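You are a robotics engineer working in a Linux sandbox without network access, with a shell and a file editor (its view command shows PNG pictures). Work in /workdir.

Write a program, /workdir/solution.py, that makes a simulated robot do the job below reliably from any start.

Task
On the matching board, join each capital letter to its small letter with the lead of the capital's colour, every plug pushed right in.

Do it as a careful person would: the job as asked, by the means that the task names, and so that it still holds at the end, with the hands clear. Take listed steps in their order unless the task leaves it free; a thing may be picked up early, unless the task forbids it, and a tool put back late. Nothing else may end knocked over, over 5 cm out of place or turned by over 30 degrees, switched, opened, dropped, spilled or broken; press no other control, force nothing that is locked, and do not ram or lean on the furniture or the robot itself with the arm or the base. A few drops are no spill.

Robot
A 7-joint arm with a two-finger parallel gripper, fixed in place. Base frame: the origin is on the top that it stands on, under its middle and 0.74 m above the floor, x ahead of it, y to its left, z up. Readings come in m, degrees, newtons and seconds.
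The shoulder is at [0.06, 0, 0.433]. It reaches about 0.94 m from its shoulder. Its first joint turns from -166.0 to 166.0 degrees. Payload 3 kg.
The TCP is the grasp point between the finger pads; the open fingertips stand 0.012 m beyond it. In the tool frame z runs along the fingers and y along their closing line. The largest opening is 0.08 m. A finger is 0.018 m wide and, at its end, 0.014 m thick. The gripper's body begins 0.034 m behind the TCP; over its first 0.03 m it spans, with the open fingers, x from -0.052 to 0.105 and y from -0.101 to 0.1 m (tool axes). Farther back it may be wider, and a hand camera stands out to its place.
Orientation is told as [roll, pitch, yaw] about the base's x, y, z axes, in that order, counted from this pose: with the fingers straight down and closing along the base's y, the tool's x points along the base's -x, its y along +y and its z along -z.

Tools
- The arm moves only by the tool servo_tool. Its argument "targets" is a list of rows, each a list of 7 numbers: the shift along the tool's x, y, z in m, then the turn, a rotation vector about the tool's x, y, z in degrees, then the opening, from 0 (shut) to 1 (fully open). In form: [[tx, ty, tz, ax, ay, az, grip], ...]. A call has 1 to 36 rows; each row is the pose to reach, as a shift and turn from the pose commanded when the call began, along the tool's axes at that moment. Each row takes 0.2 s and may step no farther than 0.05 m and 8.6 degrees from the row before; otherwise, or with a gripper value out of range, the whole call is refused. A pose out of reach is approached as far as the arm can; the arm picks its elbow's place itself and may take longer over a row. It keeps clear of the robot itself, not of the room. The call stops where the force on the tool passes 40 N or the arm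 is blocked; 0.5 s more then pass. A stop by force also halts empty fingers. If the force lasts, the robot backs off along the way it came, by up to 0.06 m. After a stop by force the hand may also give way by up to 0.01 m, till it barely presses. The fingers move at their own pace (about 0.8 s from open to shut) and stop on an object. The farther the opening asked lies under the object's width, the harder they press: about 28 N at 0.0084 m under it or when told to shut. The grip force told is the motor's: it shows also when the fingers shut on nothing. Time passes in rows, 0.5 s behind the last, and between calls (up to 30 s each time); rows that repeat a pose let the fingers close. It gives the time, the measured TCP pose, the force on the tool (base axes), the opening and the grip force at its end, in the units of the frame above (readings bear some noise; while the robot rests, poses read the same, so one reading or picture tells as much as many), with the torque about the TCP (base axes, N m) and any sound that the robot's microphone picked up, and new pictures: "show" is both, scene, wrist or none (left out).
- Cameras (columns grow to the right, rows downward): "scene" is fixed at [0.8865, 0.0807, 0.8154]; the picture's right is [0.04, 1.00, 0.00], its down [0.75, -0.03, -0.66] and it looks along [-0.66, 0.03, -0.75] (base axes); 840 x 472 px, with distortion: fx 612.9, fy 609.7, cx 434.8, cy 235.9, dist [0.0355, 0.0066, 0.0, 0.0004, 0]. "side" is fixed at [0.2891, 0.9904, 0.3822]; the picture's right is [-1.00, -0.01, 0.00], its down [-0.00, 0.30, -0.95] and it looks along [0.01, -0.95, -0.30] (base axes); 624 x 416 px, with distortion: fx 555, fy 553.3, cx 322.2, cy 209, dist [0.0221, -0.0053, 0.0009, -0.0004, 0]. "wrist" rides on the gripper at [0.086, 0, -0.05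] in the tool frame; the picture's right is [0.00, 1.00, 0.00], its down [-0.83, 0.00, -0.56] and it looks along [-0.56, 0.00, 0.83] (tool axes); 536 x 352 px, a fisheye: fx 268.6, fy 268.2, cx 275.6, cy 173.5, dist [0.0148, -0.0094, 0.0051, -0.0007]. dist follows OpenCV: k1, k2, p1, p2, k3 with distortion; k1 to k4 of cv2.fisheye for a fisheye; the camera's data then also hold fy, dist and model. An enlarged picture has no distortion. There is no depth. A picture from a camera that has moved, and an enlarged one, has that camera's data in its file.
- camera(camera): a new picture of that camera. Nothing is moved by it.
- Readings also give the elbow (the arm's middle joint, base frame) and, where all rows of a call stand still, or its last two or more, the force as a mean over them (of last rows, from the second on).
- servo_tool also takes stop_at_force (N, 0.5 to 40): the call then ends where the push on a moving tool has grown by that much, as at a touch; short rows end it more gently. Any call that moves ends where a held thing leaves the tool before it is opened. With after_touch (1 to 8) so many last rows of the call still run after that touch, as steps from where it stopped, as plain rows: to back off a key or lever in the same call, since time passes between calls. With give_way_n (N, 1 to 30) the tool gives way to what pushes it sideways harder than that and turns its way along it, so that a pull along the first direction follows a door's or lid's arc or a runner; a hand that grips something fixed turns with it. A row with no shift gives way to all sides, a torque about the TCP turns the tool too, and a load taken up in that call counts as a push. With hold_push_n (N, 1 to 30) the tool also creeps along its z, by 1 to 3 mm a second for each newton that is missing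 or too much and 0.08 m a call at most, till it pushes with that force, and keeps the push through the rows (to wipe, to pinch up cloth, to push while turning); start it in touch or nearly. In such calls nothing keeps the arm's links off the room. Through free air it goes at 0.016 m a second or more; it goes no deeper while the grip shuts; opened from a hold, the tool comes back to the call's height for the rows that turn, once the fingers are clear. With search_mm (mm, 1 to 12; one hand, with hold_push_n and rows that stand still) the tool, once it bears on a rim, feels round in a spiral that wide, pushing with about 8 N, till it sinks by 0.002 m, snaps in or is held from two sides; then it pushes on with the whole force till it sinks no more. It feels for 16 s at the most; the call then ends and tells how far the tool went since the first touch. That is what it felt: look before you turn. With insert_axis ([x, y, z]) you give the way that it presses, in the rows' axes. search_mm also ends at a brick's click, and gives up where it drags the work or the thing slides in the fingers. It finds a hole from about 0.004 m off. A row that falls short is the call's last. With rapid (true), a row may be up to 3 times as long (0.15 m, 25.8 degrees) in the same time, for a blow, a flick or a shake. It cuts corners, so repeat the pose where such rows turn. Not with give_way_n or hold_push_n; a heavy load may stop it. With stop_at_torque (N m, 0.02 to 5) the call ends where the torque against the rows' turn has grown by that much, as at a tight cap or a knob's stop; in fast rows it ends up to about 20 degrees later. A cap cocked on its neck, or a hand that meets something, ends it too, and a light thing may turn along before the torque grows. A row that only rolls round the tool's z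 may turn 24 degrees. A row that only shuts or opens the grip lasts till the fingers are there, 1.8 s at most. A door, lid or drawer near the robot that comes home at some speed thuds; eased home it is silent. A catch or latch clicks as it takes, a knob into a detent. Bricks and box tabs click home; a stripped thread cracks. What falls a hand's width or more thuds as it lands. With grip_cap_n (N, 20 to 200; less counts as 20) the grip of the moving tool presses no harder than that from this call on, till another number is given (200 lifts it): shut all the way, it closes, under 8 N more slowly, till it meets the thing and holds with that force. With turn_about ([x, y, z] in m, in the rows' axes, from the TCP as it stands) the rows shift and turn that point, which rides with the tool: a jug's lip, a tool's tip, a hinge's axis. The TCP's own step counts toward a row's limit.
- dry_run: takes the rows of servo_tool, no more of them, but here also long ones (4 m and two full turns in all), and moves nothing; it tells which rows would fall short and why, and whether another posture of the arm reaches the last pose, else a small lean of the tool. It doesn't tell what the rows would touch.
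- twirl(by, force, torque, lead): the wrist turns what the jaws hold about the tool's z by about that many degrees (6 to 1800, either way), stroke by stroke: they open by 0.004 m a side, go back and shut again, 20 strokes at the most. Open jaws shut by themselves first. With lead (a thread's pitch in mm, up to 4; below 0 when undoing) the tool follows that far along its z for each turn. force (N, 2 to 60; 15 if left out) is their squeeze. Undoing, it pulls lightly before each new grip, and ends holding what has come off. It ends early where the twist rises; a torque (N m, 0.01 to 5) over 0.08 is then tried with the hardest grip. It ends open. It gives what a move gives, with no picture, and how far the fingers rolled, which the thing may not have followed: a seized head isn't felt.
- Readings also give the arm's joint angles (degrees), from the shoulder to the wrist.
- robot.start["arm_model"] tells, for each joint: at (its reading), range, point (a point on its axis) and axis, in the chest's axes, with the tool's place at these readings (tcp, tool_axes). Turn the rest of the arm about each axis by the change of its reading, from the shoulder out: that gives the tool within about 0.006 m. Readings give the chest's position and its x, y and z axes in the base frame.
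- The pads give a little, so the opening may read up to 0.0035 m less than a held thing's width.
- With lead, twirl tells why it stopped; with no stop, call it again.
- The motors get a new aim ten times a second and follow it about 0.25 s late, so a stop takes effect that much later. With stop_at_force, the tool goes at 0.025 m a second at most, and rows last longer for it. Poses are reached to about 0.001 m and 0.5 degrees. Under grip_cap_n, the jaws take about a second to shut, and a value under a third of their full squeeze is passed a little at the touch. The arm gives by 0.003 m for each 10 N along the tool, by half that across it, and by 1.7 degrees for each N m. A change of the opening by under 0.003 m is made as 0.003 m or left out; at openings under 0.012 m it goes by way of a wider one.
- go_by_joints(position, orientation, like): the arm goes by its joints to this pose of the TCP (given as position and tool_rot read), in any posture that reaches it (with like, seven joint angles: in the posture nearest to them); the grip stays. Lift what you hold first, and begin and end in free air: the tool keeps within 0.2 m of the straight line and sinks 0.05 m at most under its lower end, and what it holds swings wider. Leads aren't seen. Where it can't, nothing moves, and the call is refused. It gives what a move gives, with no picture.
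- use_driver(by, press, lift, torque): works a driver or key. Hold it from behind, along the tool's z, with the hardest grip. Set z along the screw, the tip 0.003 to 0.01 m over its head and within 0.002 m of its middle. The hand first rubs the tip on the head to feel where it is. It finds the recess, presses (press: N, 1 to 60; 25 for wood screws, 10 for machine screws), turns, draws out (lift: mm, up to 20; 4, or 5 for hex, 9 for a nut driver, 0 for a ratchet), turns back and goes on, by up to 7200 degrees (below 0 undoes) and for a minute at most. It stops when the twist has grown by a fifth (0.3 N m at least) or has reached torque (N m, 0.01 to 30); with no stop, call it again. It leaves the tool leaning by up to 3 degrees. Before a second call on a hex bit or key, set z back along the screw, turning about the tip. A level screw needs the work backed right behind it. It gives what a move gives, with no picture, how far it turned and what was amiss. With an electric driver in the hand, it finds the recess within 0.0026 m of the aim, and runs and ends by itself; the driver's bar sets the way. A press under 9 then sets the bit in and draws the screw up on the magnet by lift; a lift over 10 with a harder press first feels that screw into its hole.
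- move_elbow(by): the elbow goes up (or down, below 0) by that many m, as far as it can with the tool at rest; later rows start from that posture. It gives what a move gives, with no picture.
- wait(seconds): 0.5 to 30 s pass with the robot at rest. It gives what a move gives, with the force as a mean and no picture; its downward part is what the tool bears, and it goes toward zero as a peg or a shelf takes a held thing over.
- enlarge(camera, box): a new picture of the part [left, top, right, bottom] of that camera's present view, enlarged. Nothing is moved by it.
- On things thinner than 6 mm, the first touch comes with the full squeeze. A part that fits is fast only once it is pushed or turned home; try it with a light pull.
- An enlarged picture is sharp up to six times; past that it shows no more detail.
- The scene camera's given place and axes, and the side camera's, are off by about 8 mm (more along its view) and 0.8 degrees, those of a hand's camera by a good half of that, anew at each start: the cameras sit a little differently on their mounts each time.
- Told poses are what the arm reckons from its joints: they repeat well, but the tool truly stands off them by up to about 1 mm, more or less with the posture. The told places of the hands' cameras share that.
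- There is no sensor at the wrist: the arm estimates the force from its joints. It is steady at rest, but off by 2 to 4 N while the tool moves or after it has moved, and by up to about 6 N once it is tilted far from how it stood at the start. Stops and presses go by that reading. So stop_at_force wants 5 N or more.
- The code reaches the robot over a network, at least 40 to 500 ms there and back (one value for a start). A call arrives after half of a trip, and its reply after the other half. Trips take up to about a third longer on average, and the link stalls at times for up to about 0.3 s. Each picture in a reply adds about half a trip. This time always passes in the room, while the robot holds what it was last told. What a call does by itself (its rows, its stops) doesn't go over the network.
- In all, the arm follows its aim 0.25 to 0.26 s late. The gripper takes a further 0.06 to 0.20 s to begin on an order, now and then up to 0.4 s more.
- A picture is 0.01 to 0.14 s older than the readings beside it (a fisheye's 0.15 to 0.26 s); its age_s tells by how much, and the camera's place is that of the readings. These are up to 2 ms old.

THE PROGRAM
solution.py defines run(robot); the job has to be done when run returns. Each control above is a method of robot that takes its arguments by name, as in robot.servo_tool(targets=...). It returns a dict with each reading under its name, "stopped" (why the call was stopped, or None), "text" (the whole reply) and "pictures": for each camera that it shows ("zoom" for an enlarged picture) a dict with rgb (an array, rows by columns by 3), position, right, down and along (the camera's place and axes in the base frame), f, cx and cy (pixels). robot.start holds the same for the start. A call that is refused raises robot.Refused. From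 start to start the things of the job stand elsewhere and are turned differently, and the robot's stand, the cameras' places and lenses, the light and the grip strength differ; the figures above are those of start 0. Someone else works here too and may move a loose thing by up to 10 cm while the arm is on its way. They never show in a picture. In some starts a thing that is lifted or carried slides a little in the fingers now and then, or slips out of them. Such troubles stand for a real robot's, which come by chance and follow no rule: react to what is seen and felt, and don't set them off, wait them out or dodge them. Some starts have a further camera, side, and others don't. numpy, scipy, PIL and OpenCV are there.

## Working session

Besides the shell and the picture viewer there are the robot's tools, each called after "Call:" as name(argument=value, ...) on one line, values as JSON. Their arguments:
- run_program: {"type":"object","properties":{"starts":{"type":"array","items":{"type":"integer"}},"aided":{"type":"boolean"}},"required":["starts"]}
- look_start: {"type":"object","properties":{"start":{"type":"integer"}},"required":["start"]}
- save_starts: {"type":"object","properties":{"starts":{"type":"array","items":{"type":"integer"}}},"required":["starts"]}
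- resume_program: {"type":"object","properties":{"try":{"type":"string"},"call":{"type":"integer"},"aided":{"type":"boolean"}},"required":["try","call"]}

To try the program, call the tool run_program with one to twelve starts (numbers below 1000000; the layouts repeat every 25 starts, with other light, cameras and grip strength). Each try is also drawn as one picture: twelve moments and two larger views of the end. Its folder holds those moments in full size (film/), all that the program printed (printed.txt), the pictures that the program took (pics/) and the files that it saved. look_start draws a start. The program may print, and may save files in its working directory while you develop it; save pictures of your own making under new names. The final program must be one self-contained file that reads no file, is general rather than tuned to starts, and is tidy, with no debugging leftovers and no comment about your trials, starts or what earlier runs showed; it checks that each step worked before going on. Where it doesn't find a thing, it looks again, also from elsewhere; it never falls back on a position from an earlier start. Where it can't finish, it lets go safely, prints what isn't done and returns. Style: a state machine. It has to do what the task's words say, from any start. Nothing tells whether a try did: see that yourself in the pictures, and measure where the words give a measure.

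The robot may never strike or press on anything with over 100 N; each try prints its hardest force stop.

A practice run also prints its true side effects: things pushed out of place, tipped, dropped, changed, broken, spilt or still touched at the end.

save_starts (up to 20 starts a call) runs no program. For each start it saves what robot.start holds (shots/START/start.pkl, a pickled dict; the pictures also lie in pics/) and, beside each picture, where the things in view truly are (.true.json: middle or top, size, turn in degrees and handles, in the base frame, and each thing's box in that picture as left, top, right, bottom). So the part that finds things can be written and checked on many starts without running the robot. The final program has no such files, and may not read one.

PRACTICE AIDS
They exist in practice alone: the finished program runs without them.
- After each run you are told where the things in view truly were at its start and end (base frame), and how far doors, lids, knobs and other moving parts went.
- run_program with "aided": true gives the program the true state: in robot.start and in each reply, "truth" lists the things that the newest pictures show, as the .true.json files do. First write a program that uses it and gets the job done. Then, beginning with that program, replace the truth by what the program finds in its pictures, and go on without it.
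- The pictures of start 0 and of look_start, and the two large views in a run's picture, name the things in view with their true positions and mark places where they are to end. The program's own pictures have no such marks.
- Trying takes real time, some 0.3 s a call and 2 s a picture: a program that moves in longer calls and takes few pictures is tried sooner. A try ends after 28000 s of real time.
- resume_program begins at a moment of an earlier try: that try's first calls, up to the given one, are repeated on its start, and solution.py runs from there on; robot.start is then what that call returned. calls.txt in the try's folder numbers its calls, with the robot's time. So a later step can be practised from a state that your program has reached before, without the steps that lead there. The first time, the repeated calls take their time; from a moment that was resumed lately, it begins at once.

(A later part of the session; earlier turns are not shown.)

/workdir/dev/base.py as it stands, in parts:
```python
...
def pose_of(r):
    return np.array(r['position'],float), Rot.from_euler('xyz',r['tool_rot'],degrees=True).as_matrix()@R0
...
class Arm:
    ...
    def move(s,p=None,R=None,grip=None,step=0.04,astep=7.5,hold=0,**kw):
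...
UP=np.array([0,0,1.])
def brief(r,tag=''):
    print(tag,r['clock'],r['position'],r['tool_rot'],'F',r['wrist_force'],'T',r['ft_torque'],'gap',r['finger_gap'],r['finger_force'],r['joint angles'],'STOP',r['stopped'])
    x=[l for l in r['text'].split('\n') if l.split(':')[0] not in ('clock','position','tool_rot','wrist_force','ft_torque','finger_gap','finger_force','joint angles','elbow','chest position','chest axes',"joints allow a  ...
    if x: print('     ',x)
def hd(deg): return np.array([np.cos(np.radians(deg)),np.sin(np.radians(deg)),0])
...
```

View /workdir/v/a.jpg

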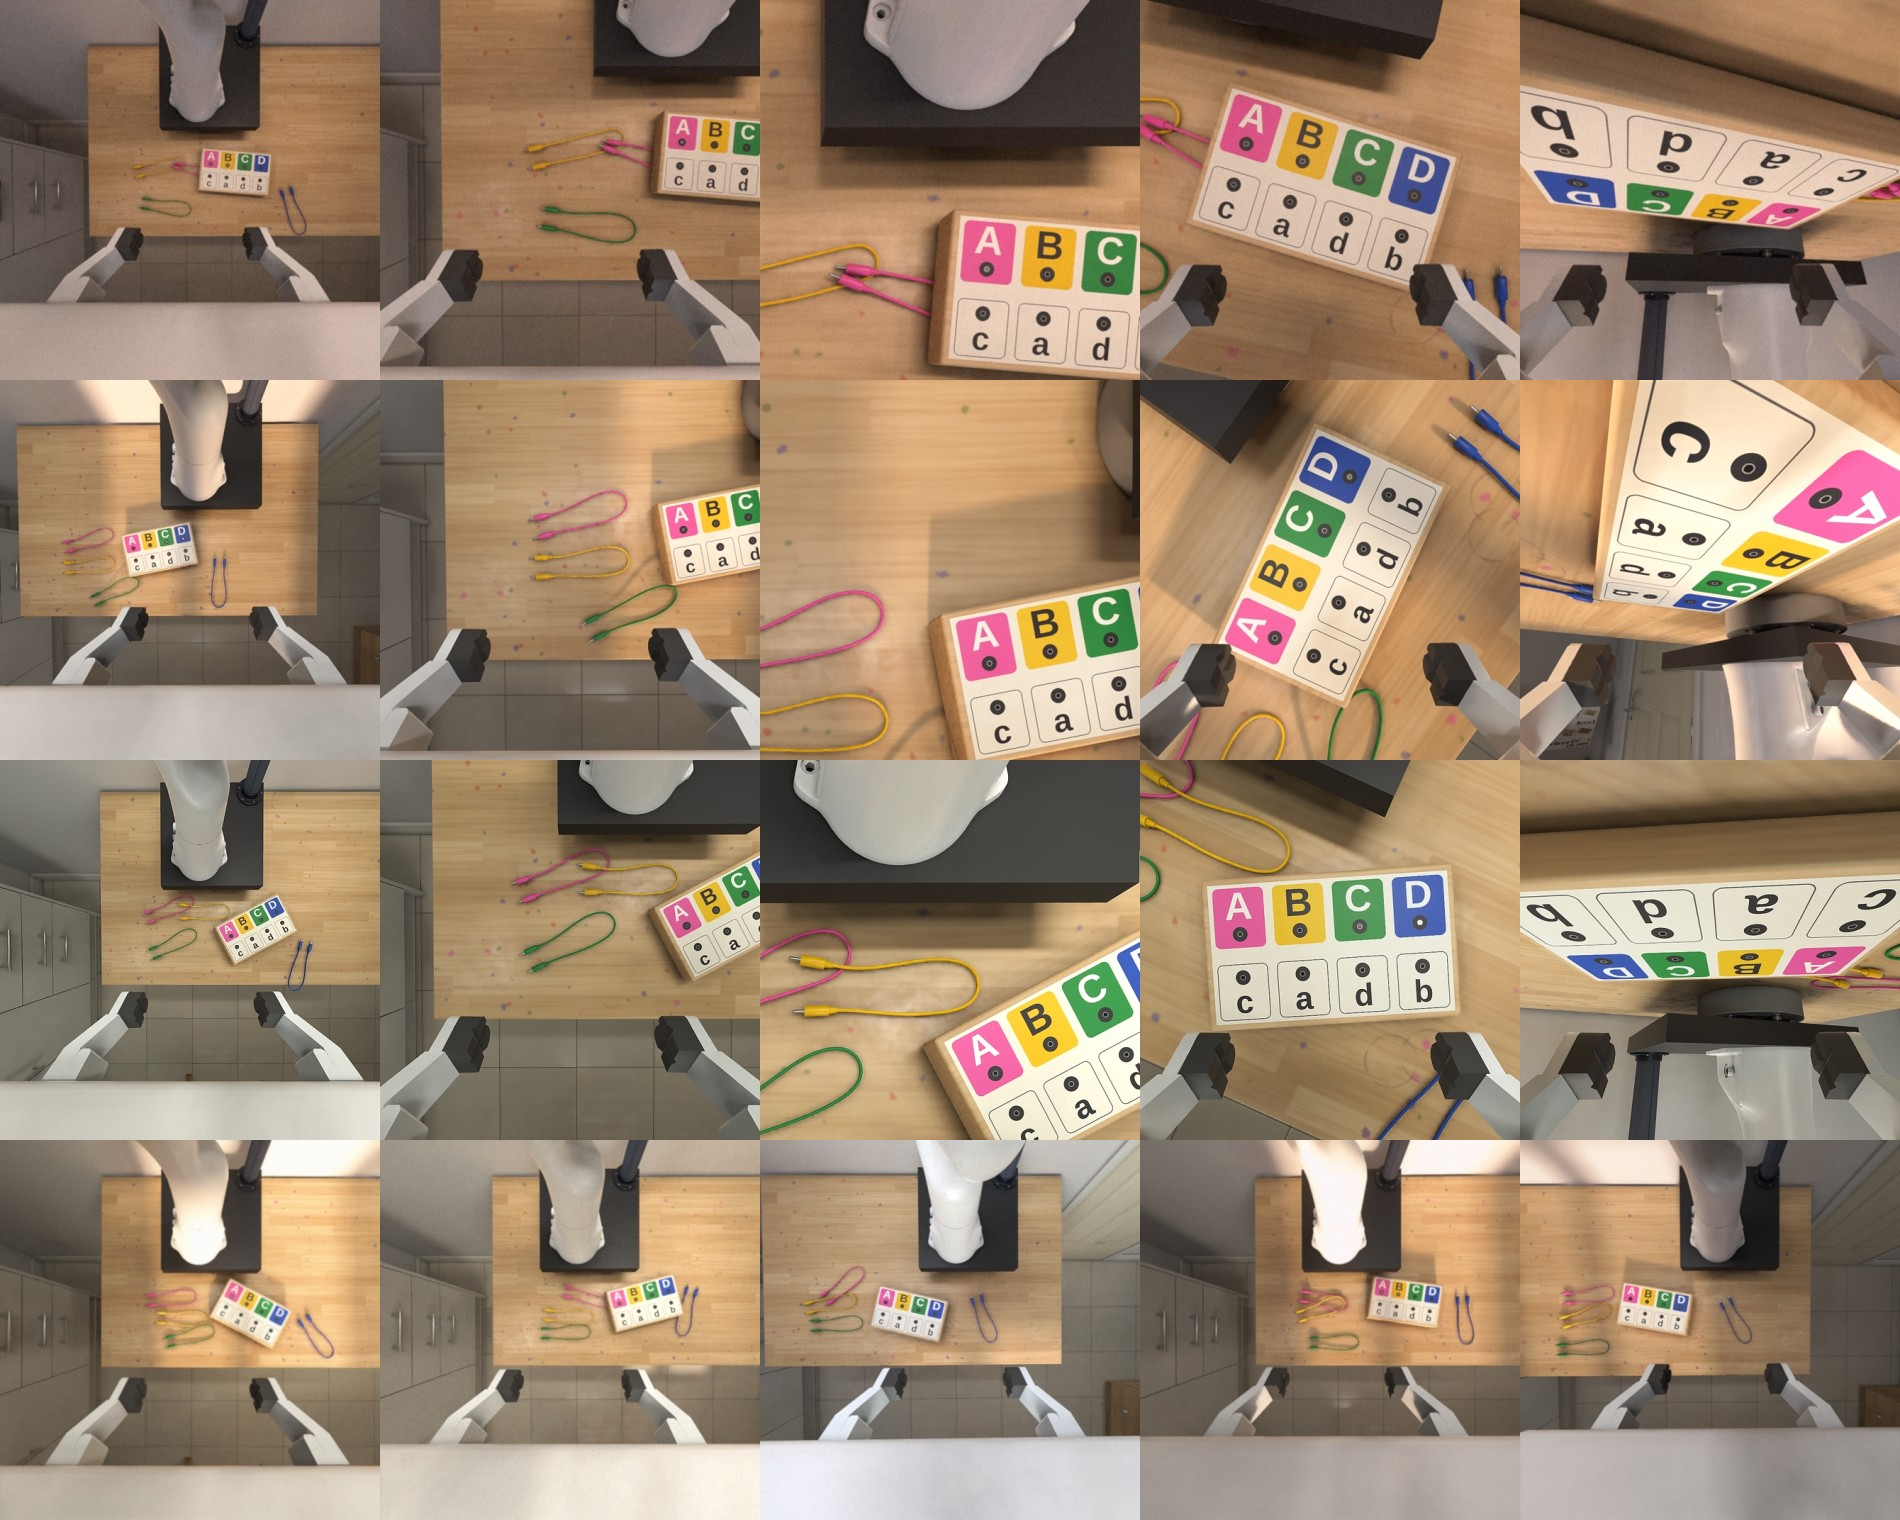

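```bash
cd /workdir/dev; cat > e3.py <<'EOF'
def run(robot):
    a=Arm(robot); a.grip=0
    back=hd(8); lat=hd(98); p0=np.array([0.3140,0.1930,0.083]); R=a.R
    def mv(p,**kw):
        a.p,a.R=pose_of(a.r); return a.move(p,R,**kw)
    def tr():
        t=[t for t in robot.camera(camera='wrist')['truth'] if t['name']=='green plug'][0]; return t['centre'],t['tilt']
    for d,o in ((back,0),(back,0.002),(back,-0.002),(lat,0.0025),(back,0.003),(back,-0.003),(back,-0.004)):
        mv(p0+o*d,hold=1); r=mv(p0+o*d,hold=1); q=r['position']
        r=mv(p0+o*d-[0,0,0.012],step=0.0015,stop_at_force=6)
        print(o,d[0]>0.5,q,r['position'],r['wrist_force'],bool(r['stopped']),tr())
        mv(a.p+[0,0,0.010]); 
    o=0.004
    mv(p0+o*back,hold=1); mv(p0+o*back-[0,0,0.002],hold=1)
    r=robot.servo_tool(targets=[[0,0,0,0,0,0,0]]*6,hold_push_n=25,search_mm=5,insert_axis=[float(v) for v in R.T@-UP]); brief(r); print(tr(),list(r))
EOF
cat base.py e3.py > ../solution.py
```

```text
(no output)
```

Call:
resume_program(try="runs/005_start0", call=14, aided=true)

```text
start 0: the program ran to its end; ended at 81 s after 39 calls; force stops 0; side effects: lead green a is still touched; picture: runs/009_start0/film.png
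truly, at the start (base frame, m): pink lead middle [0.193, -0.039, 0.004]; pink plug middle [0.275, -0.122, 0.006], turned 33.0 degrees; pink plug middle [0.24, -0.144, 0.007], turned 30.0 degrees; yellow lead middle [0.33, -0.099, 0.004]; yellow plug middle [0.372, -0.208, 0.006], turned 9.0 degrees; yellow plug middle [0.331, -0.214, 0.007], turned 7.0 degrees; green lead middle [0.514, -0.084, 0.004]; green plug middle [0.496, -0.199, 0.006], turned -21.0 degrees; green plug middle [0.457, -0.184, 0.007], turned -23.0 degrees; blue lead middle [0.51, 0.348, 0.004]; blue plug middle [0.404, 0.396, 0.006], turned -126.0 degrees; blue plug middle [0.428, 0.429, 0.007], turned -128.0 degrees; matching board middle [0.332, 0.162, 0.02], turned 98.0 degrees
truly, at the end (base frame, m): pink lead middle [0.193, -0.039, 0.004]; pink plug middle [0.275, -0.122, 0.006], turned 33.0 degrees; pink plug middle [0.24, -0.144, 0.007], turned 30.0 degrees; yellow lead middle [0.33, -0.099, 0.004]; yellow plug middle [0.372, -0.208, 0.006], turned 9.0 degrees; yellow plug middle [0.331, -0.214, 0.007], turned 7.0 degrees; green lead middle [0.28, 0.082, 0.059]; green plug middle [0.308, 0.198, 0.064], turned 145.0 degrees; green plug middle [0.384, -0.053, 0.009], turned 39.0 degrees; blue lead middle [0.51, 0.348, 0.004]; blue plug middle [0.404, 0.396, 0.006], turned -126.0 degrees; blue plug middle [0.428, 0.429, 0.007], turned -128.0 degrees; matching board middle [0.332, 0.162, 0.02], turned 98.0 degrees
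0 True [0.3139, 0.1927, 0.0827] [0.314, 0.1929, 0.0744] [-1.2, 0.0, -0.2] True ([0.305, 0.191, 0.062], 1)
0.002 True [0.3158, 0.1936, 0.0833] [0.3163, 0.1936, 0.078] [-1.2, -2.0, -1.8] True ([0.307, 0.192, 0.066], 1)
-0.002 True [0.312, 0.1928, 0.0835] [0.3129, 0.1929, 0.0719] [1.1, -0.9, 0.3] False ([0.304, 0.191, 0.06], 3)
0.0025 False [0.3137, 0.1954, 0.083] [0.3137, 0.1952, 0.0776] [-0.1, -0.5, -0.8] True ([0.305, 0.194, 0.066], 5)
0.003 True [0.3174, 0.1937, 0.0827] [0.3167, 0.1932, 0.0779] [-0.4, 0.1, -2.7] True ([0.308, 0.192, 0.066], 5)
-0.003 True [0.3115, 0.192, 0.0826] [0.3109, 0.1922, 0.0742] [-0.5, -0.7, -0.2] True ([0.302, 0.191, 0.062], 6)
-0.004 True [0.3096, 0.1925, 0.0826] [0.3108, 0.1923, 0.0742] [-2.1, -1.5, -2.0] True ([0.302, 0.191, 0.062], 6)
 80.8 [0.3146, 0.1987, 0.0726] [0.9, -40.4, -172.7] F [-8.2, -8.0, 8.7] T [-0.04, 0.18, 0.01] gap 0.011 28.3 [-4.4, 38.5, 29.7, 139.0, -9.3, 46.5, -152.6] STOP None
      ['mean force: [-1.63, -1.14, 5.29]', 'the tool went since the first touch: [-0.0033, 0.0059, -0.005]']
([0.308, 0.198, 0.064], 24) ['stopped', 'text', 'clock', 'position', 'tool_rot', 'wrist_force', 'mean force', 'ft_torque', 'finger_gap', 'finger_force', 'joint angles', 'elbow', "joints allow a turn about the tool's z of", 'the tool went since the first touch', 'chest position', 'chest axes', 'truth', 'pictures']
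```

```bash
mkdir -p /workdir/dev/parts; cd /workdir/dev; cat > parts/10_head.py <<'EOF'
"""Join each capital on the matching board to its small letter with the lead of its colour.

A plug that lies on the table is gripped with the hand leaning along it, so that a quarter
turn of the hand stands it upright.  All measuring is done with the hand camera, which is
first calibrated on the board's sockets.  The capitals are plugged first, since the hand
passes low over the small letters' row on its way to them.  See class Job for the states.
"""
import re
from dataclasses import dataclass, field, replace

import cv2
import numpy as np
from scipy import ndimage
from scipy.optimize import least_squares
from scipy.spatial.transform import Rotation

UP = np.array([0.0, 0.0, 1.0])
TOOL_DOWN = np.diag([-1.0, 1.0, -1.0])

# The board, in its own axes: u along the rows, v toward the capitals, origin on its face.
BOARD_HALF = np.array([0.14, 0.085])
BOARD_HEIGHT = 0.04
COLUMNS = np.array([-1.5, -0.5, 0.5, 1.5]) * 0.067
ROW_V = 0.0235
SOCKETS = np.array([[u, v, 0.0] for v in (ROW_V, -ROW_V) for u in COLUMNS])
DISC_RADIUS = 0.008

# A plug, measured back from its shoulder (where the pin leaves the barrel).
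PIN = 0.014
BARREL = 0.030
RELIEF = 0.011
PLUG_RADIUS = 0.006
CORD = 0.33


# ----------------------------------------------------------------------------- geometry

def unit(v):
    return np.asarray(v, float) / max(np.linalg.norm(v), 1e-12)


def heading(degrees, dip=0.0):
    """The unit vector with this compass angle that points down by dip degrees."""
    a, d = np.radians(degrees), np.radians(dip)
    return np.array([np.cos(a) * np.cos(d), np.sin(a) * np.cos(d), -np.sin(d)])


def azimuth(v):
    return np.degrees(np.arctan2(v[1], v[0]))


def wrap(degrees):
    return (degrees + 180.0) % 360.0 - 180.0


def turned(rotvec):
    return Rotation.from_rotvec(rotvec).as_matrix()


def level(p, z=0.0):
    return np.array([p[0], p[1], z])

EOF
cat > parts/20_picture.py <<'EOF'

# ----------------------------------------------------------------------------- pictures

class Picture:
    """An enlarged (pinhole) picture; mount is the camera's error on the hand."""

    def __init__(self, data, mount):
        self.rgb = np.asarray(data['rgb'], np.float32)
        self.f, self.centre = data['f'], np.array([data['cx'], data['cy']])
        self.told_place = np.array(data['position'], float)
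        axes = np.column_stack([data['right'], data['down'], data['along']])
        self.told_axes = Rotation.from_matrix(axes).as_matrix()
        self.remount(mount)

    def remount(self, mount):
        self.place = self.told_place + self.told_axes @ mount[:3]
        self.axes = self.told_axes @ turned(mount[3:])

    def project(self, points):
        local = (np.asarray(points) - self.place) @ self.axes
        return self.centre + self.f * local[..., :2] / np.maximum(local[..., 2:], 1e-4)

    def shows(self, points, border=2):
        pixels = self.project(points)
        return np.all((pixels > border) & (pixels < np.array(self.rgb.shape[1::-1]) - 1 - border), -1)

    def ray(self, pixel):
        return unit(self.axes @ np.append((pixel - self.centre) / self.f, 1.0))

    def pixel_size(self, point):
        return max((point - self.place) @ self.axes[:, 2], 0.02) / self.f

    def sample(self, points, image=None):
        """The picture's values at a 2-D array of points in space."""
        return pick(self.rgb if image is None else image, self.project(points))


def pick(image, pixels):
    pixels = pixels.astype(np.float32)
    return cv2.remap(image, pixels[..., 0], pixels[..., 1], cv2.INTER_LINEAR, borderMode=cv2.BORDER_REPLICATE)


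class Grid:
    """A level raster in the base frame: rows run along x, columns along y."""

    def __init__(self, low, high, step):
        self.low, self.step = np.array(low[:2], float), step
        self.x, self.y = np.meshgrid(np.arange(low[0], high[0], step), np.arange(low[1], high[1], step),
                                     indexing='ij')

    def points(self, z):
        return np.stack([self.x, self.y, np.full_like(self.x, z)], -1)

    def point(self, row, column, z=0.0):
        return np.array([self.x[row, column], self.y[row, column], z])

    def read(self, image, points, outside=0.0):
        cells = (np.asarray(points)[..., :2].reshape(-1, 2) - self.low) / self.step
        values = ndimage.map_coordinates(image, cells.T, order=1, cval=outside, output=np.float32)
        return values.reshape(np.shape(points)[:-1])


def chroma(rgb):
    """Colour without brightness, as two numbers; dark pixels are drawn toward grey."""
    r, g, b = np.moveaxis(rgb, -1, 0)
    return np.stack([r - g, (r + g - 2 * b) * 0.577], -1) / (r + g + b + 25.0)[..., None]


def shifted(image, cells):
    return cv2.warpAffine(image, np.float32([[1, 0, -cells[1]], [0, 1, -cells[0]]]), image.shape[1::-1])

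EOF
cat > parts/30_board.py <<'EOF'

# ----------------------------------------------------------------------------- the board

@dataclass
class Board:
    centre: np.ndarray
    axes: np.ndarray

    def at(self, local):
        return self.centre + np.asarray(local) @ self.axes.T

    def local(self, points):
        return (np.asarray(points) - self.centre) @ self.axes

    def socket(self, index):
        return self.at(SOCKETS[index])

    def nudged(self, change):
        return Board(self.centre + change[:3], turned(change[3:6]) @ self.axes)

    def gap(self, points):
        """How far points lie outside the board's outline, seen from above."""
        over = np.abs(self.local(points)[..., :2]) - BOARD_HALF
        return np.linalg.norm(np.maximum(over, 0), axis=-1) + np.minimum(over.max(-1), 0)

    def face(self, picture, middle, half, step):
        """A part of the print, upright and to scale."""
        u, v = np.meshgrid(np.arange(-half[0], half[0] + step / 2, step), np.arange(half[1], -half[1] - step / 2, -step))
        return picture.sample(self.at(np.stack([middle[0] + u, middle[1] + v, 0 * u], -1)))


def spot_board(picture):
    """The board's rough place: a row of four vivid tiles beside a row of white ones."""
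    grid = Grid((0.05, -0.8), (0.75, 0.8), 0.004)
    points = grid.points(BOARD_HEIGHT)
    seen = picture.shows(points)
    rgb = picture.sample(points)
    colour = chroma(rgb)
    light = rgb.sum(-1)
    warm = seen & (colour[..., 1] > 0.12)
    if warm.sum() < 500:
        return None
    wood = np.median(colour[warm], axis=0)
    along = np.clip(colour @ wood / (wood @ wood), 0.0, 1.15)
    vivid = np.clip(np.linalg.norm(colour - along[..., None] * wood, axis=-1) / 0.1, 0, 1) * seen
    white = np.clip(1.6 - 2 * along, 0, 1) * (1 - vivid) * (light > 0.9 * np.median(light[warm])) * seen
    vivid, white = (cv2.GaussianBlur(m.astype(np.float32), (0, 0), 3.0) for m in (vivid, white))
    best = (0.0, None)
    for yaw in range(0, 360, 3):
        u, v = heading(yaw)[:2] / grid.step, heading(yaw + 90)[:2] / grid.step
        tiles = np.array([shifted(vivid, c * u + 0.04 * v) for c in COLUMNS])
        paper = np.array([shifted(white, c * u - 0.04 * v) for c in COLUMNS])
        score = (tiles.min(0) + tiles.mean(0)) * (paper.min(0) + paper.mean(0)) / 4
        row, column = np.unravel_index(score.argmax(), score.shape)
        if score[row, column] > best[0]:
            best = (score[row, column], Board(grid.point(row, column, BOARD_HEIGHT), turned(np.radians(yaw) * UP)))
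    return best[1] if best[0] > 0.12 else None


def find_disc(picture, board, index, reach):
    """The middle of a socket's dark disc, in the board's axes, or None if it isn't plain to see."""
    middle = SOCKETS[index][:2].copy()
    if not picture.shows(board.socket(index)):
        return None
    step = 0.0004
    value = board.face(picture, middle, [reach + 0.012] * 2, step).max(-1)
    radius = np.hypot(*np.meshgrid(*[np.arange(-29, 30) * step] * 2))
    ring = ((radius > 0.0035) & (radius < 0.0072)).astype(np.float32)
    around = ((radius > 0.009) & (radius < 0.0115)).astype(np.float32)
    match = cv2.matchTemplate(np.log(value + 20), around / around.sum() - ring / ring.sum(), cv2.TM_CCORR)
    row, column = np.unravel_index(match.argmax(), match.shape)
    if match[row, column] < 0.2:
        return None
    middle += np.array([column - (match.shape[1] - 1) / 2, (match.shape[0] - 1) / 2 - row]) * step
    angles = np.radians(np.arange(0, 360, 5))
    spokes = np.column_stack([np.cos(angles), np.sin(angles)])
    radii = np.arange(-0.003, 0.00301, 0.0001) + DISC_RADIUS
    for _ in range(2):
        flat = middle + spokes[:, None] * radii[:, None]
        points = board.at(np.concatenate([flat, 0 * flat[..., :1]], -1))
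        profile = picture.sample(points).max(-1)
        dark, light = np.median(profile[:, :12], axis=1), np.median(profile[:, -12:], axis=1)
        share = np.clip((profile - dark[:, None]) / np.maximum(light - dark, 1)[:, None], 0, 1)
        edge = radii[-1] + 0.00005 - share.sum(1) * 0.0001
        usable = (light > 1.3 * dark + 5) & (dark < 1.3 * np.percentile(dark, 30) + 10) & picture.shows(points).all(1)
        terms = np.column_stack([spokes, np.ones(len(spokes))])
        good = usable
        for limit in (0.0012, 0.0006, 0.0004, 0.0003):
            if good.sum() < 0.55 * len(spokes):
                return None
            circle = np.linalg.lstsq(terms[good], edge[good], rcond=None)[0]
            good = usable & (np.abs(terms @ circle - edge) < limit)
        middle += circle[:2]
    return np.append(middle, 0.0) if abs(circle[2] - DISC_RADIUS) < 0.001 else None


def sight_sockets(picture, board, indices, reach):
    """(picture, socket, pixel) for each of these sockets that the picture shows."""
    found = [(i, find_disc(picture, board, i, reach)) for i in indices]
    return [(picture, i, picture.project(board.at(disc))) for i, disc in found if disc is not None]


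def sighting_errors(sightings, board):
    """How far, in mm across the view, the sockets are seen from where this board has them."""
    return np.array([(picture.project(board.socket(i)) - pixel) * picture.pixel_size(board.socket(i)) * 1000
                     for picture, i, pixel in sightings])


def fit_board(sightings, board, slack=0.01):
    """The board's pose that fits the sightings best; it may move by about slack."""
    def errors(change):
        moved = board.nudged(change)
        tipped = moved.axes[:2, 2] / 0.01
        lifted = (moved.centre[2] - BOARD_HEIGHT) / 0.002
        return np.concatenate([sighting_errors(sightings, moved).ravel() / 0.1, tipped, [lifted],
                               change[:2] / slack, [change[5] * 0.1 / slack]])

    return board.nudged(least_squares(errors, np.zeros(6), loss='soft_l1', f_scale=2.0, x_scale=0.001).x)


def calibrate(sightings, board):
    """The hand camera's error on its mount, and the board's pose, from views on all sides."""
    pictures = {picture for picture, _, _ in sightings}

    def errors(x):
        for picture in pictures:
            picture.remount(x[6:])
        moved = board.nudged(x[:6])
        return np.concatenate([sighting_errors(sightings, moved).ravel() / 0.3, x[6:9] / 0.006, x[9:] / 0.012,
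                               [(moved.centre[2] - BOARD_HEIGHT) / 0.002]])

    x = least_squares(errors, np.zeros(12), loss='soft_l1', f_scale=2.0, x_scale=0.001).x
    errors(x)
    return x[6:], board.nudged(x[:6])

EOF
cat > lib.py <<'EOF'
import glob,os
src=''.join(open(f).read() for f in sorted(glob.glob('/workdir/dev/parts/*.py')))
open('/workdir/dev/sol.py','w').write(src)
from sol import *
import sol, pickle, json, time
def loadpic(f,mount=np.zeros(6)):
    c=json.load(open(f+'.json')); c['rgb']=cv2.imread(f+'.png')[:,:,::-1].copy(); return Picture(c,mount)
np.set_printoptions(precision=4,suppress=True,linewidth=200)
EOF
cat > t5.py <<'EOF'
from lib import *
Z=np.zeros(6); out={}
for i in (0,2,5,8,9,13,16,19):
    log,T=pickle.load(open(f'../runs/008_start{i}/log.pkl','rb'))
    tb=[t for t in T if 'board' in t['name']][0]
    t=time.time(); b=spot_board(Picture(log[1][1],Z)); t=time.time()-t
    cal=[Picture(e[1],Z) for e in log if e[0]=='cal']
    s=sight_sockets(cal[0],b,range(8),0.014); b1=fit_board(s,b,0.03)
    S=s+sum([sight_sockets(c,b1,range(8),0.014) for c in cal[1:]],[])
    m,b2=calibrate(S,b1); n=len(S)
    S=sum([sight_sockets(c,b2,range(8),0.003) for c in cal],[])
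    m,b2=calibrate(S,b2)
    # free geometry
    S0=sol.SOCKETS.copy()
    def err(x):
        for c in cal:c.remount(x[6:12])
        sol.SOCKETS[:]=S0*[1+x[12],1+x[13],1]
        return sighting_errors(S,b2.nudged(x[:6])).ravel()
    r=least_squares(err,np.r_[Z,m,0,0],x_scale=0.001); sol.SOCKETS[:]=S0
    for c in cal:c.remount(m)
    print(i,'%.1fs'%t,tb['centre'],tb['yaw'],'spot',b.centre[:2],'%.0f'%azimuth(b.axes[:,0]),'cal',b2.centre,'%.1f'%azimuth(b2.axes[:,0]),n,len(S),'rms %.2f'%np.sqrt((sighting_errors(S,b2)**2).mean()),m*1000,'| free pitch %.5f row %.5f z %.4f rms %.2f'%(0.067*(1+r.x[12]),ROW_V*(1+r.x[13]),b2.centre[2]+r.x[2],np.sqrt((r.fun**2).mean())))
    out[i]=(m,b2.centre,b2.axes)
pickle.dump(out,open('cal.pkl','wb'))
for i in (12,20,22,23):
    b=spot_board(loadpic(sorted(glob.glob(f'../runs/008_start{i}/pics/*zoom.png'))[0][:-4])); print(i,b.centre,azimuth(b.axes[:,0]))
EOF
python3 t5.py
```

```text
0 0.3s [0.332, 0.162, 0.02] 98.0 spot [0.346 0.152] 96 cal [0.3333 0.161  0.0397] 98.2 32 32 rms 0.46 [ 1.0044 -4.0539  9.5578  3.4078  1.9933  3.1375] | free pitch 0.06584 row 0.02389 z 0.0397 rms 0.11
2 0.3s [0.295, 0.149, 0.021] 85.0 spot [0.298 0.132] 81 cal [0.2986 0.1481 0.0412] 84.9 32 32 rms 0.44 [ 5.1259 -0.0805 -5.8949 -5.1542 -0.3353  7.3806] | free pitch 0.06618 row 0.02402 z 0.0412 rms 0.06
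5 0.3s [0.243, 0.209, 0.021] 104.0 spot [0.246 0.216] 105 cal [0.2453 0.2096 0.0409] 103.1 32 32 rms 0.50 [-1.4573  2.7329 -8.0355  0.2044  1.9138  6.6147] | free pitch 0.06497 row 0.02359 z 0.0413 rms 0.17
8 0.3s [0.287, -0.155, 0.02] 101.0 spot [ 0.286 -0.144] 102 cal [ 0.2886 -0.1549  0.0389] 101.0 32 32 rms 0.53 [ 0.6906 -0.0086 -1.3637 -9.7887 -0.7791 -4.9109] | free pitch 0.06617 row 0.02402 z 0.0388 rms 0.10
9 0.3s [0.284, -0.25, 0.02] 80.0 spot [ 0.286 -0.256] 78 cal [ 0.2853 -0.2511  0.0389] 80.5 30 32 rms 0.52 [  0.308   -1.3205 -10.775  -14.8278   6.916   -7.8329] | free pitch 0.06597 row 0.02395 z 0.0388 rms 0.07
13 0.3s [0.285, 0.221, 0.02] 118.0 spot [0.282 0.24 ] 120 cal [0.2866 0.2214 0.04  ] 117.7 32 32 rms 0.44 [ -0.1525  -1.2369   1.0975 -10.3349  -6.0351   7.6473] | free pitch 0.06607 row 0.02397 z 0.0401 rms 0.04
16 0.3s [0.237, 0.25, 0.021] 105.0 spot [0.246 0.26 ] 108 cal [0.2404 0.2505 0.0401] 104.4 26 32 rms 0.45 [ -4.3932  -4.1964  -8.7107 -11.305    1.4483  -1.4687] | free pitch 0.06614 row 0.02401 z 0.0401 rms 0.09
19 0.3s [0.267, -0.16, 0.02] 86.0 spot [ 0.274 -0.152] 87 cal [ 0.2702 -0.1587  0.0404] 86.3 32 32 rms 0.54 [ 3.5772  1.8321 -5.3705  0.7678 -6.5735 -2.8081] | free pitch 0.06590 row 0.02393 z 0.0404 rms 0.14
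12 [0.302 0.212 0.04 ] 66.0
20 [0.262 0.264 0.04 ] 105.00000000000001
22 [ 0.31  -0.188  0.04 ] 78.0
23 [0.258 0.256 0.04 ] 81.0
```

```bash
cd /workdir; ls; ls dev dev/parts; cat dev/parts/*.py; cat dev/lib.py
```

```text
dev
pics
runs
shots
solution.py
start0
v
dev:
base.py
cal.pkl
e1.py
e2.py
e3.py
e4.py
e5.py
kin.py
lib.py
mont.py
parts
sol.py
t1.py
t2.py
t3.py
t4.py
t5.py
truth.py

dev/parts:
10_head.py
20_picture.py
30_board.py
"""Join each capital on the matching board to its small letter with the lead of its colour.

A plug that lies on the table is gripped with the hand leaning along it, so that a quarter
turn of the hand stands it upright.  All measuring is done with the hand camera, which is
first calibrated on the board's sockets.  The capitals are plugged first, since the hand
passes low over the small letters' row on its way to them.  See class Job for the states.
"""
import re
from dataclasses import dataclass, field, replace

import cv2
import numpy as np
from scipy import ndimage
from scipy.optimize import least_squares
from scipy.spatial.transform import Rotation

UP = np.array([0.0, 0.0, 1.0])
TOOL_DOWN = np.diag([-1.0, 1.0, -1.0])

# The board, in its own axes: u along the rows, v toward the capitals, origin on its face.
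BOARD_HALF = np.array([0.14, 0.085])
BOARD_HEIGHT = 0.04
COLUMNS = np.array([-1.5, -0.5, 0.5, 1.5]) * 0.067
ROW_V = 0.0235
SOCKETS = np.array([[u, v, 0.0] for v in (ROW_V, -ROW_V) for u in COLUMNS])
DISC_RADIUS = 0.008

# A plug, measured back from its shoulder (where the pin leaves the barrel).
PIN = 0.014
BARREL = 0.030
RELIEF = 0.011
PLUG_RADIUS = 0.006
CORD = 0.33


# ----------------------------------------------------------------------------- geometry

def unit(v):
    return np.asarray(v, float) / max(np.linalg.norm(v), 1e-12)


def heading(degrees, dip=0.0):
    """The unit vector with this compass angle that points down by dip degrees."""
    a, d = np.radians(degrees), np.radians(dip)
    return np.array([np.cos(a) * np.cos(d), np.sin(a) * np.cos(d), -np.sin(d)])


def azimuth(v):
    return np.degrees(np.arctan2(v[1], v[0]))


def wrap(degrees):
    return (degrees + 180.0) % 360.0 - 180.0


def turned(rotvec):
    return Rotation.from_rotvec(rotvec).as_matrix()


def level(p, z=0.0):
    return np.array([p[0], p[1], z])


# ----------------------------------------------------------------------------- pictures

class Picture:
    """An enlarged (pinhole) picture; mount is the camera's error on the hand."""

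    def __init__(self, data, mount):
        self.rgb = np.asarray(data['rgb'], np.float32)
        self.f, self.centre = data['f'], np.array([data['cx'], data['cy']])
        self.told_place = np.array(data['position'], float)
        axes = np.column_stack([data['right'], data['down'], data['along']])
        self.told_axes = Rotation.from_matrix(axes).as_matrix()
        self.remount(mount)

    def remount(self, mount):
        self.place = self.told_place + self.told_axes @ mount[:3]
        self.axes = self.told_axes @ turned(mount[3:])

    def project(self, points):
        local = (np.asarray(points) - self.place) @ self.axes
        return self.centre + self.f * local[..., :2] / np.maximum(local[..., 2:], 1e-4)

    def shows(self, points, border=2):
        pixels = self.project(points)
        return np.all((pixels > border) & (pixels < np.array(self.rgb.shape[1::-1]) - 1 - border), -1)

    def ray(self, pixel):
        return unit(self.axes @ np.append((pixel - self.centre) / self.f, 1.0))

    def pixel_size(self, point):
        return max((point - self.place) @ self.axes[:, 2], 0.02) / self.f

    def sample(self, points, image=None):
        """The picture's values at a 2-D array of points in space."""
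        return pick(self.rgb if image is None else image, self.project(points))


def pick(image, pixels):
    pixels = pixels.astype(np.float32)
    return cv2.remap(image, pixels[..., 0], pixels[..., 1], cv2.INTER_LINEAR, borderMode=cv2.BORDER_REPLICATE)


class Grid:
    """A level raster in the base frame: rows run along x, columns along y."""

    def __init__(self, low, high, step):
        self.low, self.step = np.array(low[:2], float), step
        self.x, self.y = np.meshgrid(np.arange(low[0], high[0], step), np.arange(low[1], high[1], step),
                                     indexing='ij')

    def points(self, z):
        return np.stack([self.x, self.y, np.full_like(self.x, z)], -1)

    def point(self, row, column, z=0.0):
        return np.array([self.x[row, column], self.y[row, column], z])

    def read(self, image, points, outside=0.0):
        cells = (np.asarray(points)[..., :2].reshape(-1, 2) - self.low) / self.step
        values = ndimage.map_coordinates(image, cells.T, order=1, cval=outside, output=np.float32)
        return values.reshape(np.shape(points)[:-1])


def chroma(rgb):
    """Colour without brightness, as two numbers; dark pixels are drawn toward grey."""
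    r, g, b = np.moveaxis(rgb, -1, 0)
    return np.stack([r - g, (r + g - 2 * b) * 0.577], -1) / (r + g + b + 25.0)[..., None]


def shifted(image, cells):
    return cv2.warpAffine(image, np.float32([[1, 0, -cells[1]], [0, 1, -cells[0]]]), image.shape[1::-1])


# ----------------------------------------------------------------------------- the board

@dataclass
class Board:
    centre: np.ndarray
    axes: np.ndarray

    def at(self, local):
        return self.centre + np.asarray(local) @ self.axes.T

    def local(self, points):
        return (np.asarray(points) - self.centre) @ self.axes

    def socket(self, index):
        return self.at(SOCKETS[index])

    def nudged(self, change):
        return Board(self.centre + change[:3], turned(change[3:6]) @ self.axes)

    def gap(self, points):
        """How far points lie outside the board's outline, seen from above."""
        over = np.abs(self.local(points)[..., :2]) - BOARD_HALF
        return np.linalg.norm(np.maximum(over, 0), axis=-1) + np.minimum(over.max(-1), 0)

    def face(self, picture, middle, half, step):
        """A part of the print, upright and to scale."""
        u, v = np.meshgrid(np.arange(-half[0], half[0] + step / 2, step), np.arange(half[1], -half[1] - step / 2, -step))
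        return picture.sample(self.at(np.stack([middle[0] + u, middle[1] + v, 0 * u], -1)))


def spot_board(picture):
    """The board's rough place: a row of four vivid tiles beside a row of white ones."""
    grid = Grid((0.05, -0.8), (0.75, 0.8), 0.004)
    points = grid.points(BOARD_HEIGHT)
    seen = picture.shows(points)
    rgb = picture.sample(points)
    colour = chroma(rgb)
    light = rgb.sum(-1)
    warm = seen & (colour[..., 1] > 0.12)
    if warm.sum() < 500:
        return None
    wood = np.median(colour[warm], axis=0)
    along = np.clip(colour @ wood / (wood @ wood), 0.0, 1.15)
    vivid = np.clip(np.linalg.norm(colour - along[..., None] * wood, axis=-1) / 0.1, 0, 1) * seen
    white = np.clip(1.6 - 2 * along, 0, 1) * (1 - vivid) * (light > 0.9 * np.median(light[warm])) * seen
    vivid, white = (cv2.GaussianBlur(m.astype(np.float32), (0, 0), 3.0) for m in (vivid, white))
    best = (0.0, None)
    for yaw in range(0, 360, 3):
        u, v = heading(yaw)[:2] / grid.step, heading(yaw + 90)[:2] / grid.step
        tiles = np.array([shifted(vivid, c * u + 0.04 * v) for c in COLUMNS])
        paper = np.array([shifted(white, c * u - 0.04 * v) for c in COLUMNS])
        score = (tiles.min(0) + tiles.mean(0)) * (paper.min(0) + paper.mean(0)) / 4
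        row, column = np.unravel_index(score.argmax(), score.shape)
        if score[row, column] > best[0]:
            best = (score[row, column], Board(grid.point(row, column, BOARD_HEIGHT), turned(np.radians(yaw) * UP)))
    return best[1] if best[0] > 0.12 else None


def find_disc(picture, board, index, reach):
    """The middle of a socket's dark disc, in the board's axes, or None if it isn't plain to see."""
    middle = SOCKETS[index][:2].copy()
    if not picture.shows(board.socket(index)):
        return None
    step = 0.0004
    value = board.face(picture, middle, [reach + 0.012] * 2, step).max(-1)
    radius = np.hypot(*np.meshgrid(*[np.arange(-29, 30) * step] * 2))
    ring = ((radius > 0.0035) & (radius < 0.0072)).astype(np.float32)
    around = ((radius > 0.009) & (radius < 0.0115)).astype(np.float32)
    match = cv2.matchTemplate(np.log(value + 20), around / around.sum() - ring / ring.sum(), cv2.TM_CCORR)
    row, column = np.unravel_index(match.argmax(), match.shape)
    if match[row, column] < 0.2:
        return None
    middle += np.array([column - (match.shape[1] - 1) / 2, (match.shape[0] - 1) / 2 - row]) * step
    angles = np.radians(np.arange(0, 360, 5))
    spokes = np.column_stack([np.cos(angles), np.sin(angles)])
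    radii = np.arange(-0.003, 0.00301, 0.0001) + DISC_RADIUS
    for _ in range(2):
        flat = middle + spokes[:, None] * radii[:, None]
        points = board.at(np.concatenate([flat, 0 * flat[..., :1]], -1))
        profile = picture.sample(points).max(-1)
        dark, light = np.median(profile[:, :12], axis=1), np.median(profile[:, -12:], axis=1)
        share = np.clip((profile - dark[:, None]) / np.maximum(light - dark, 1)[:, None], 0, 1)
        edge = radii[-1] + 0.00005 - share.sum(1) * 0.0001
        usable = (light > 1.3 * dark + 5) & (dark < 1.3 * np.percentile(dark, 30) + 10) & picture.shows(points).all(1)
        terms = np.column_stack([spokes, np.ones(len(spokes))])
        good = usable
        for limit in (0.0012, 0.0006, 0.0004, 0.0003):
            if good.sum() < 0.55 * len(spokes):
                return None
            circle = np.linalg.lstsq(terms[good], edge[good], rcond=None)[0]
            good = usable & (np.abs(terms @ circle - edge) < limit)
        middle += circle[:2]
    return np.append(middle, 0.0) if abs(circle[2] - DISC_RADIUS) < 0.001 else None


def sight_sockets(picture, board, indices, reach):
    """(picture, socket, pixel) for each of these sockets that the picture shows."""
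    found = [(i, find_disc(picture, board, i, reach)) for i in indices]
    return [(picture, i, picture.project(board.at(disc))) for i, disc in found if disc is not None]


def sighting_errors(sightings, board):
    """How far, in mm across the view, the sockets are seen from where this board has them."""
    return np.array([(picture.project(board.socket(i)) - pixel) * picture.pixel_size(board.socket(i)) * 1000
                     for picture, i, pixel in sightings])


def fit_board(sightings, board, slack=0.01):
    """The board's pose that fits the sightings best; it may move by about slack."""
    def errors(change):
        moved = board.nudged(change)
        tipped = moved.axes[:2, 2] / 0.01
        lifted = (moved.centre[2] - BOARD_HEIGHT) / 0.002
        return np.concatenate([sighting_errors(sightings, moved).ravel() / 0.1, tipped, [lifted],
                               change[:2] / slack, [change[5] * 0.1 / slack]])

    return board.nudged(least_squares(errors, np.zeros(6), loss='soft_l1', f_scale=2.0, x_scale=0.001).x)


def calibrate(sightings, board):
    """The hand camera's error on its mount, and the board's pose, from views on all sides."""
    pictures = {picture for picture, _, _ in sightings}

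    def errors(x):
        for picture in pictures:
            picture.remount(x[6:])
        moved = board.nudged(x[:6])
        return np.concatenate([sighting_errors(sightings, moved).ravel() / 0.3, x[6:9] / 0.006, x[9:] / 0.012,
                               [(moved.centre[2] - BOARD_HEIGHT) / 0.002]])

    x = least_squares(errors, np.zeros(12), loss='soft_l1', f_scale=2.0, x_scale=0.001).x
    errors(x)
    return x[6:], board.nudged(x[:6])

import glob,os
src=''.join(open(f).read() for f in sorted(glob.glob('/workdir/dev/parts/*.py')))
open('/workdir/dev/sol.py','w').write(src)
from sol import *
import sol, pickle, json, time
def loadpic(f,mount=np.zeros(6)):
    c=json.load(open(f+'.json')); c['rgb']=cv2.imread(f+'.png')[:,:,::-1].copy(); return Picture(c,mount)
np.set_printoptions(precision=4,suppress=True,linewidth=200)
```

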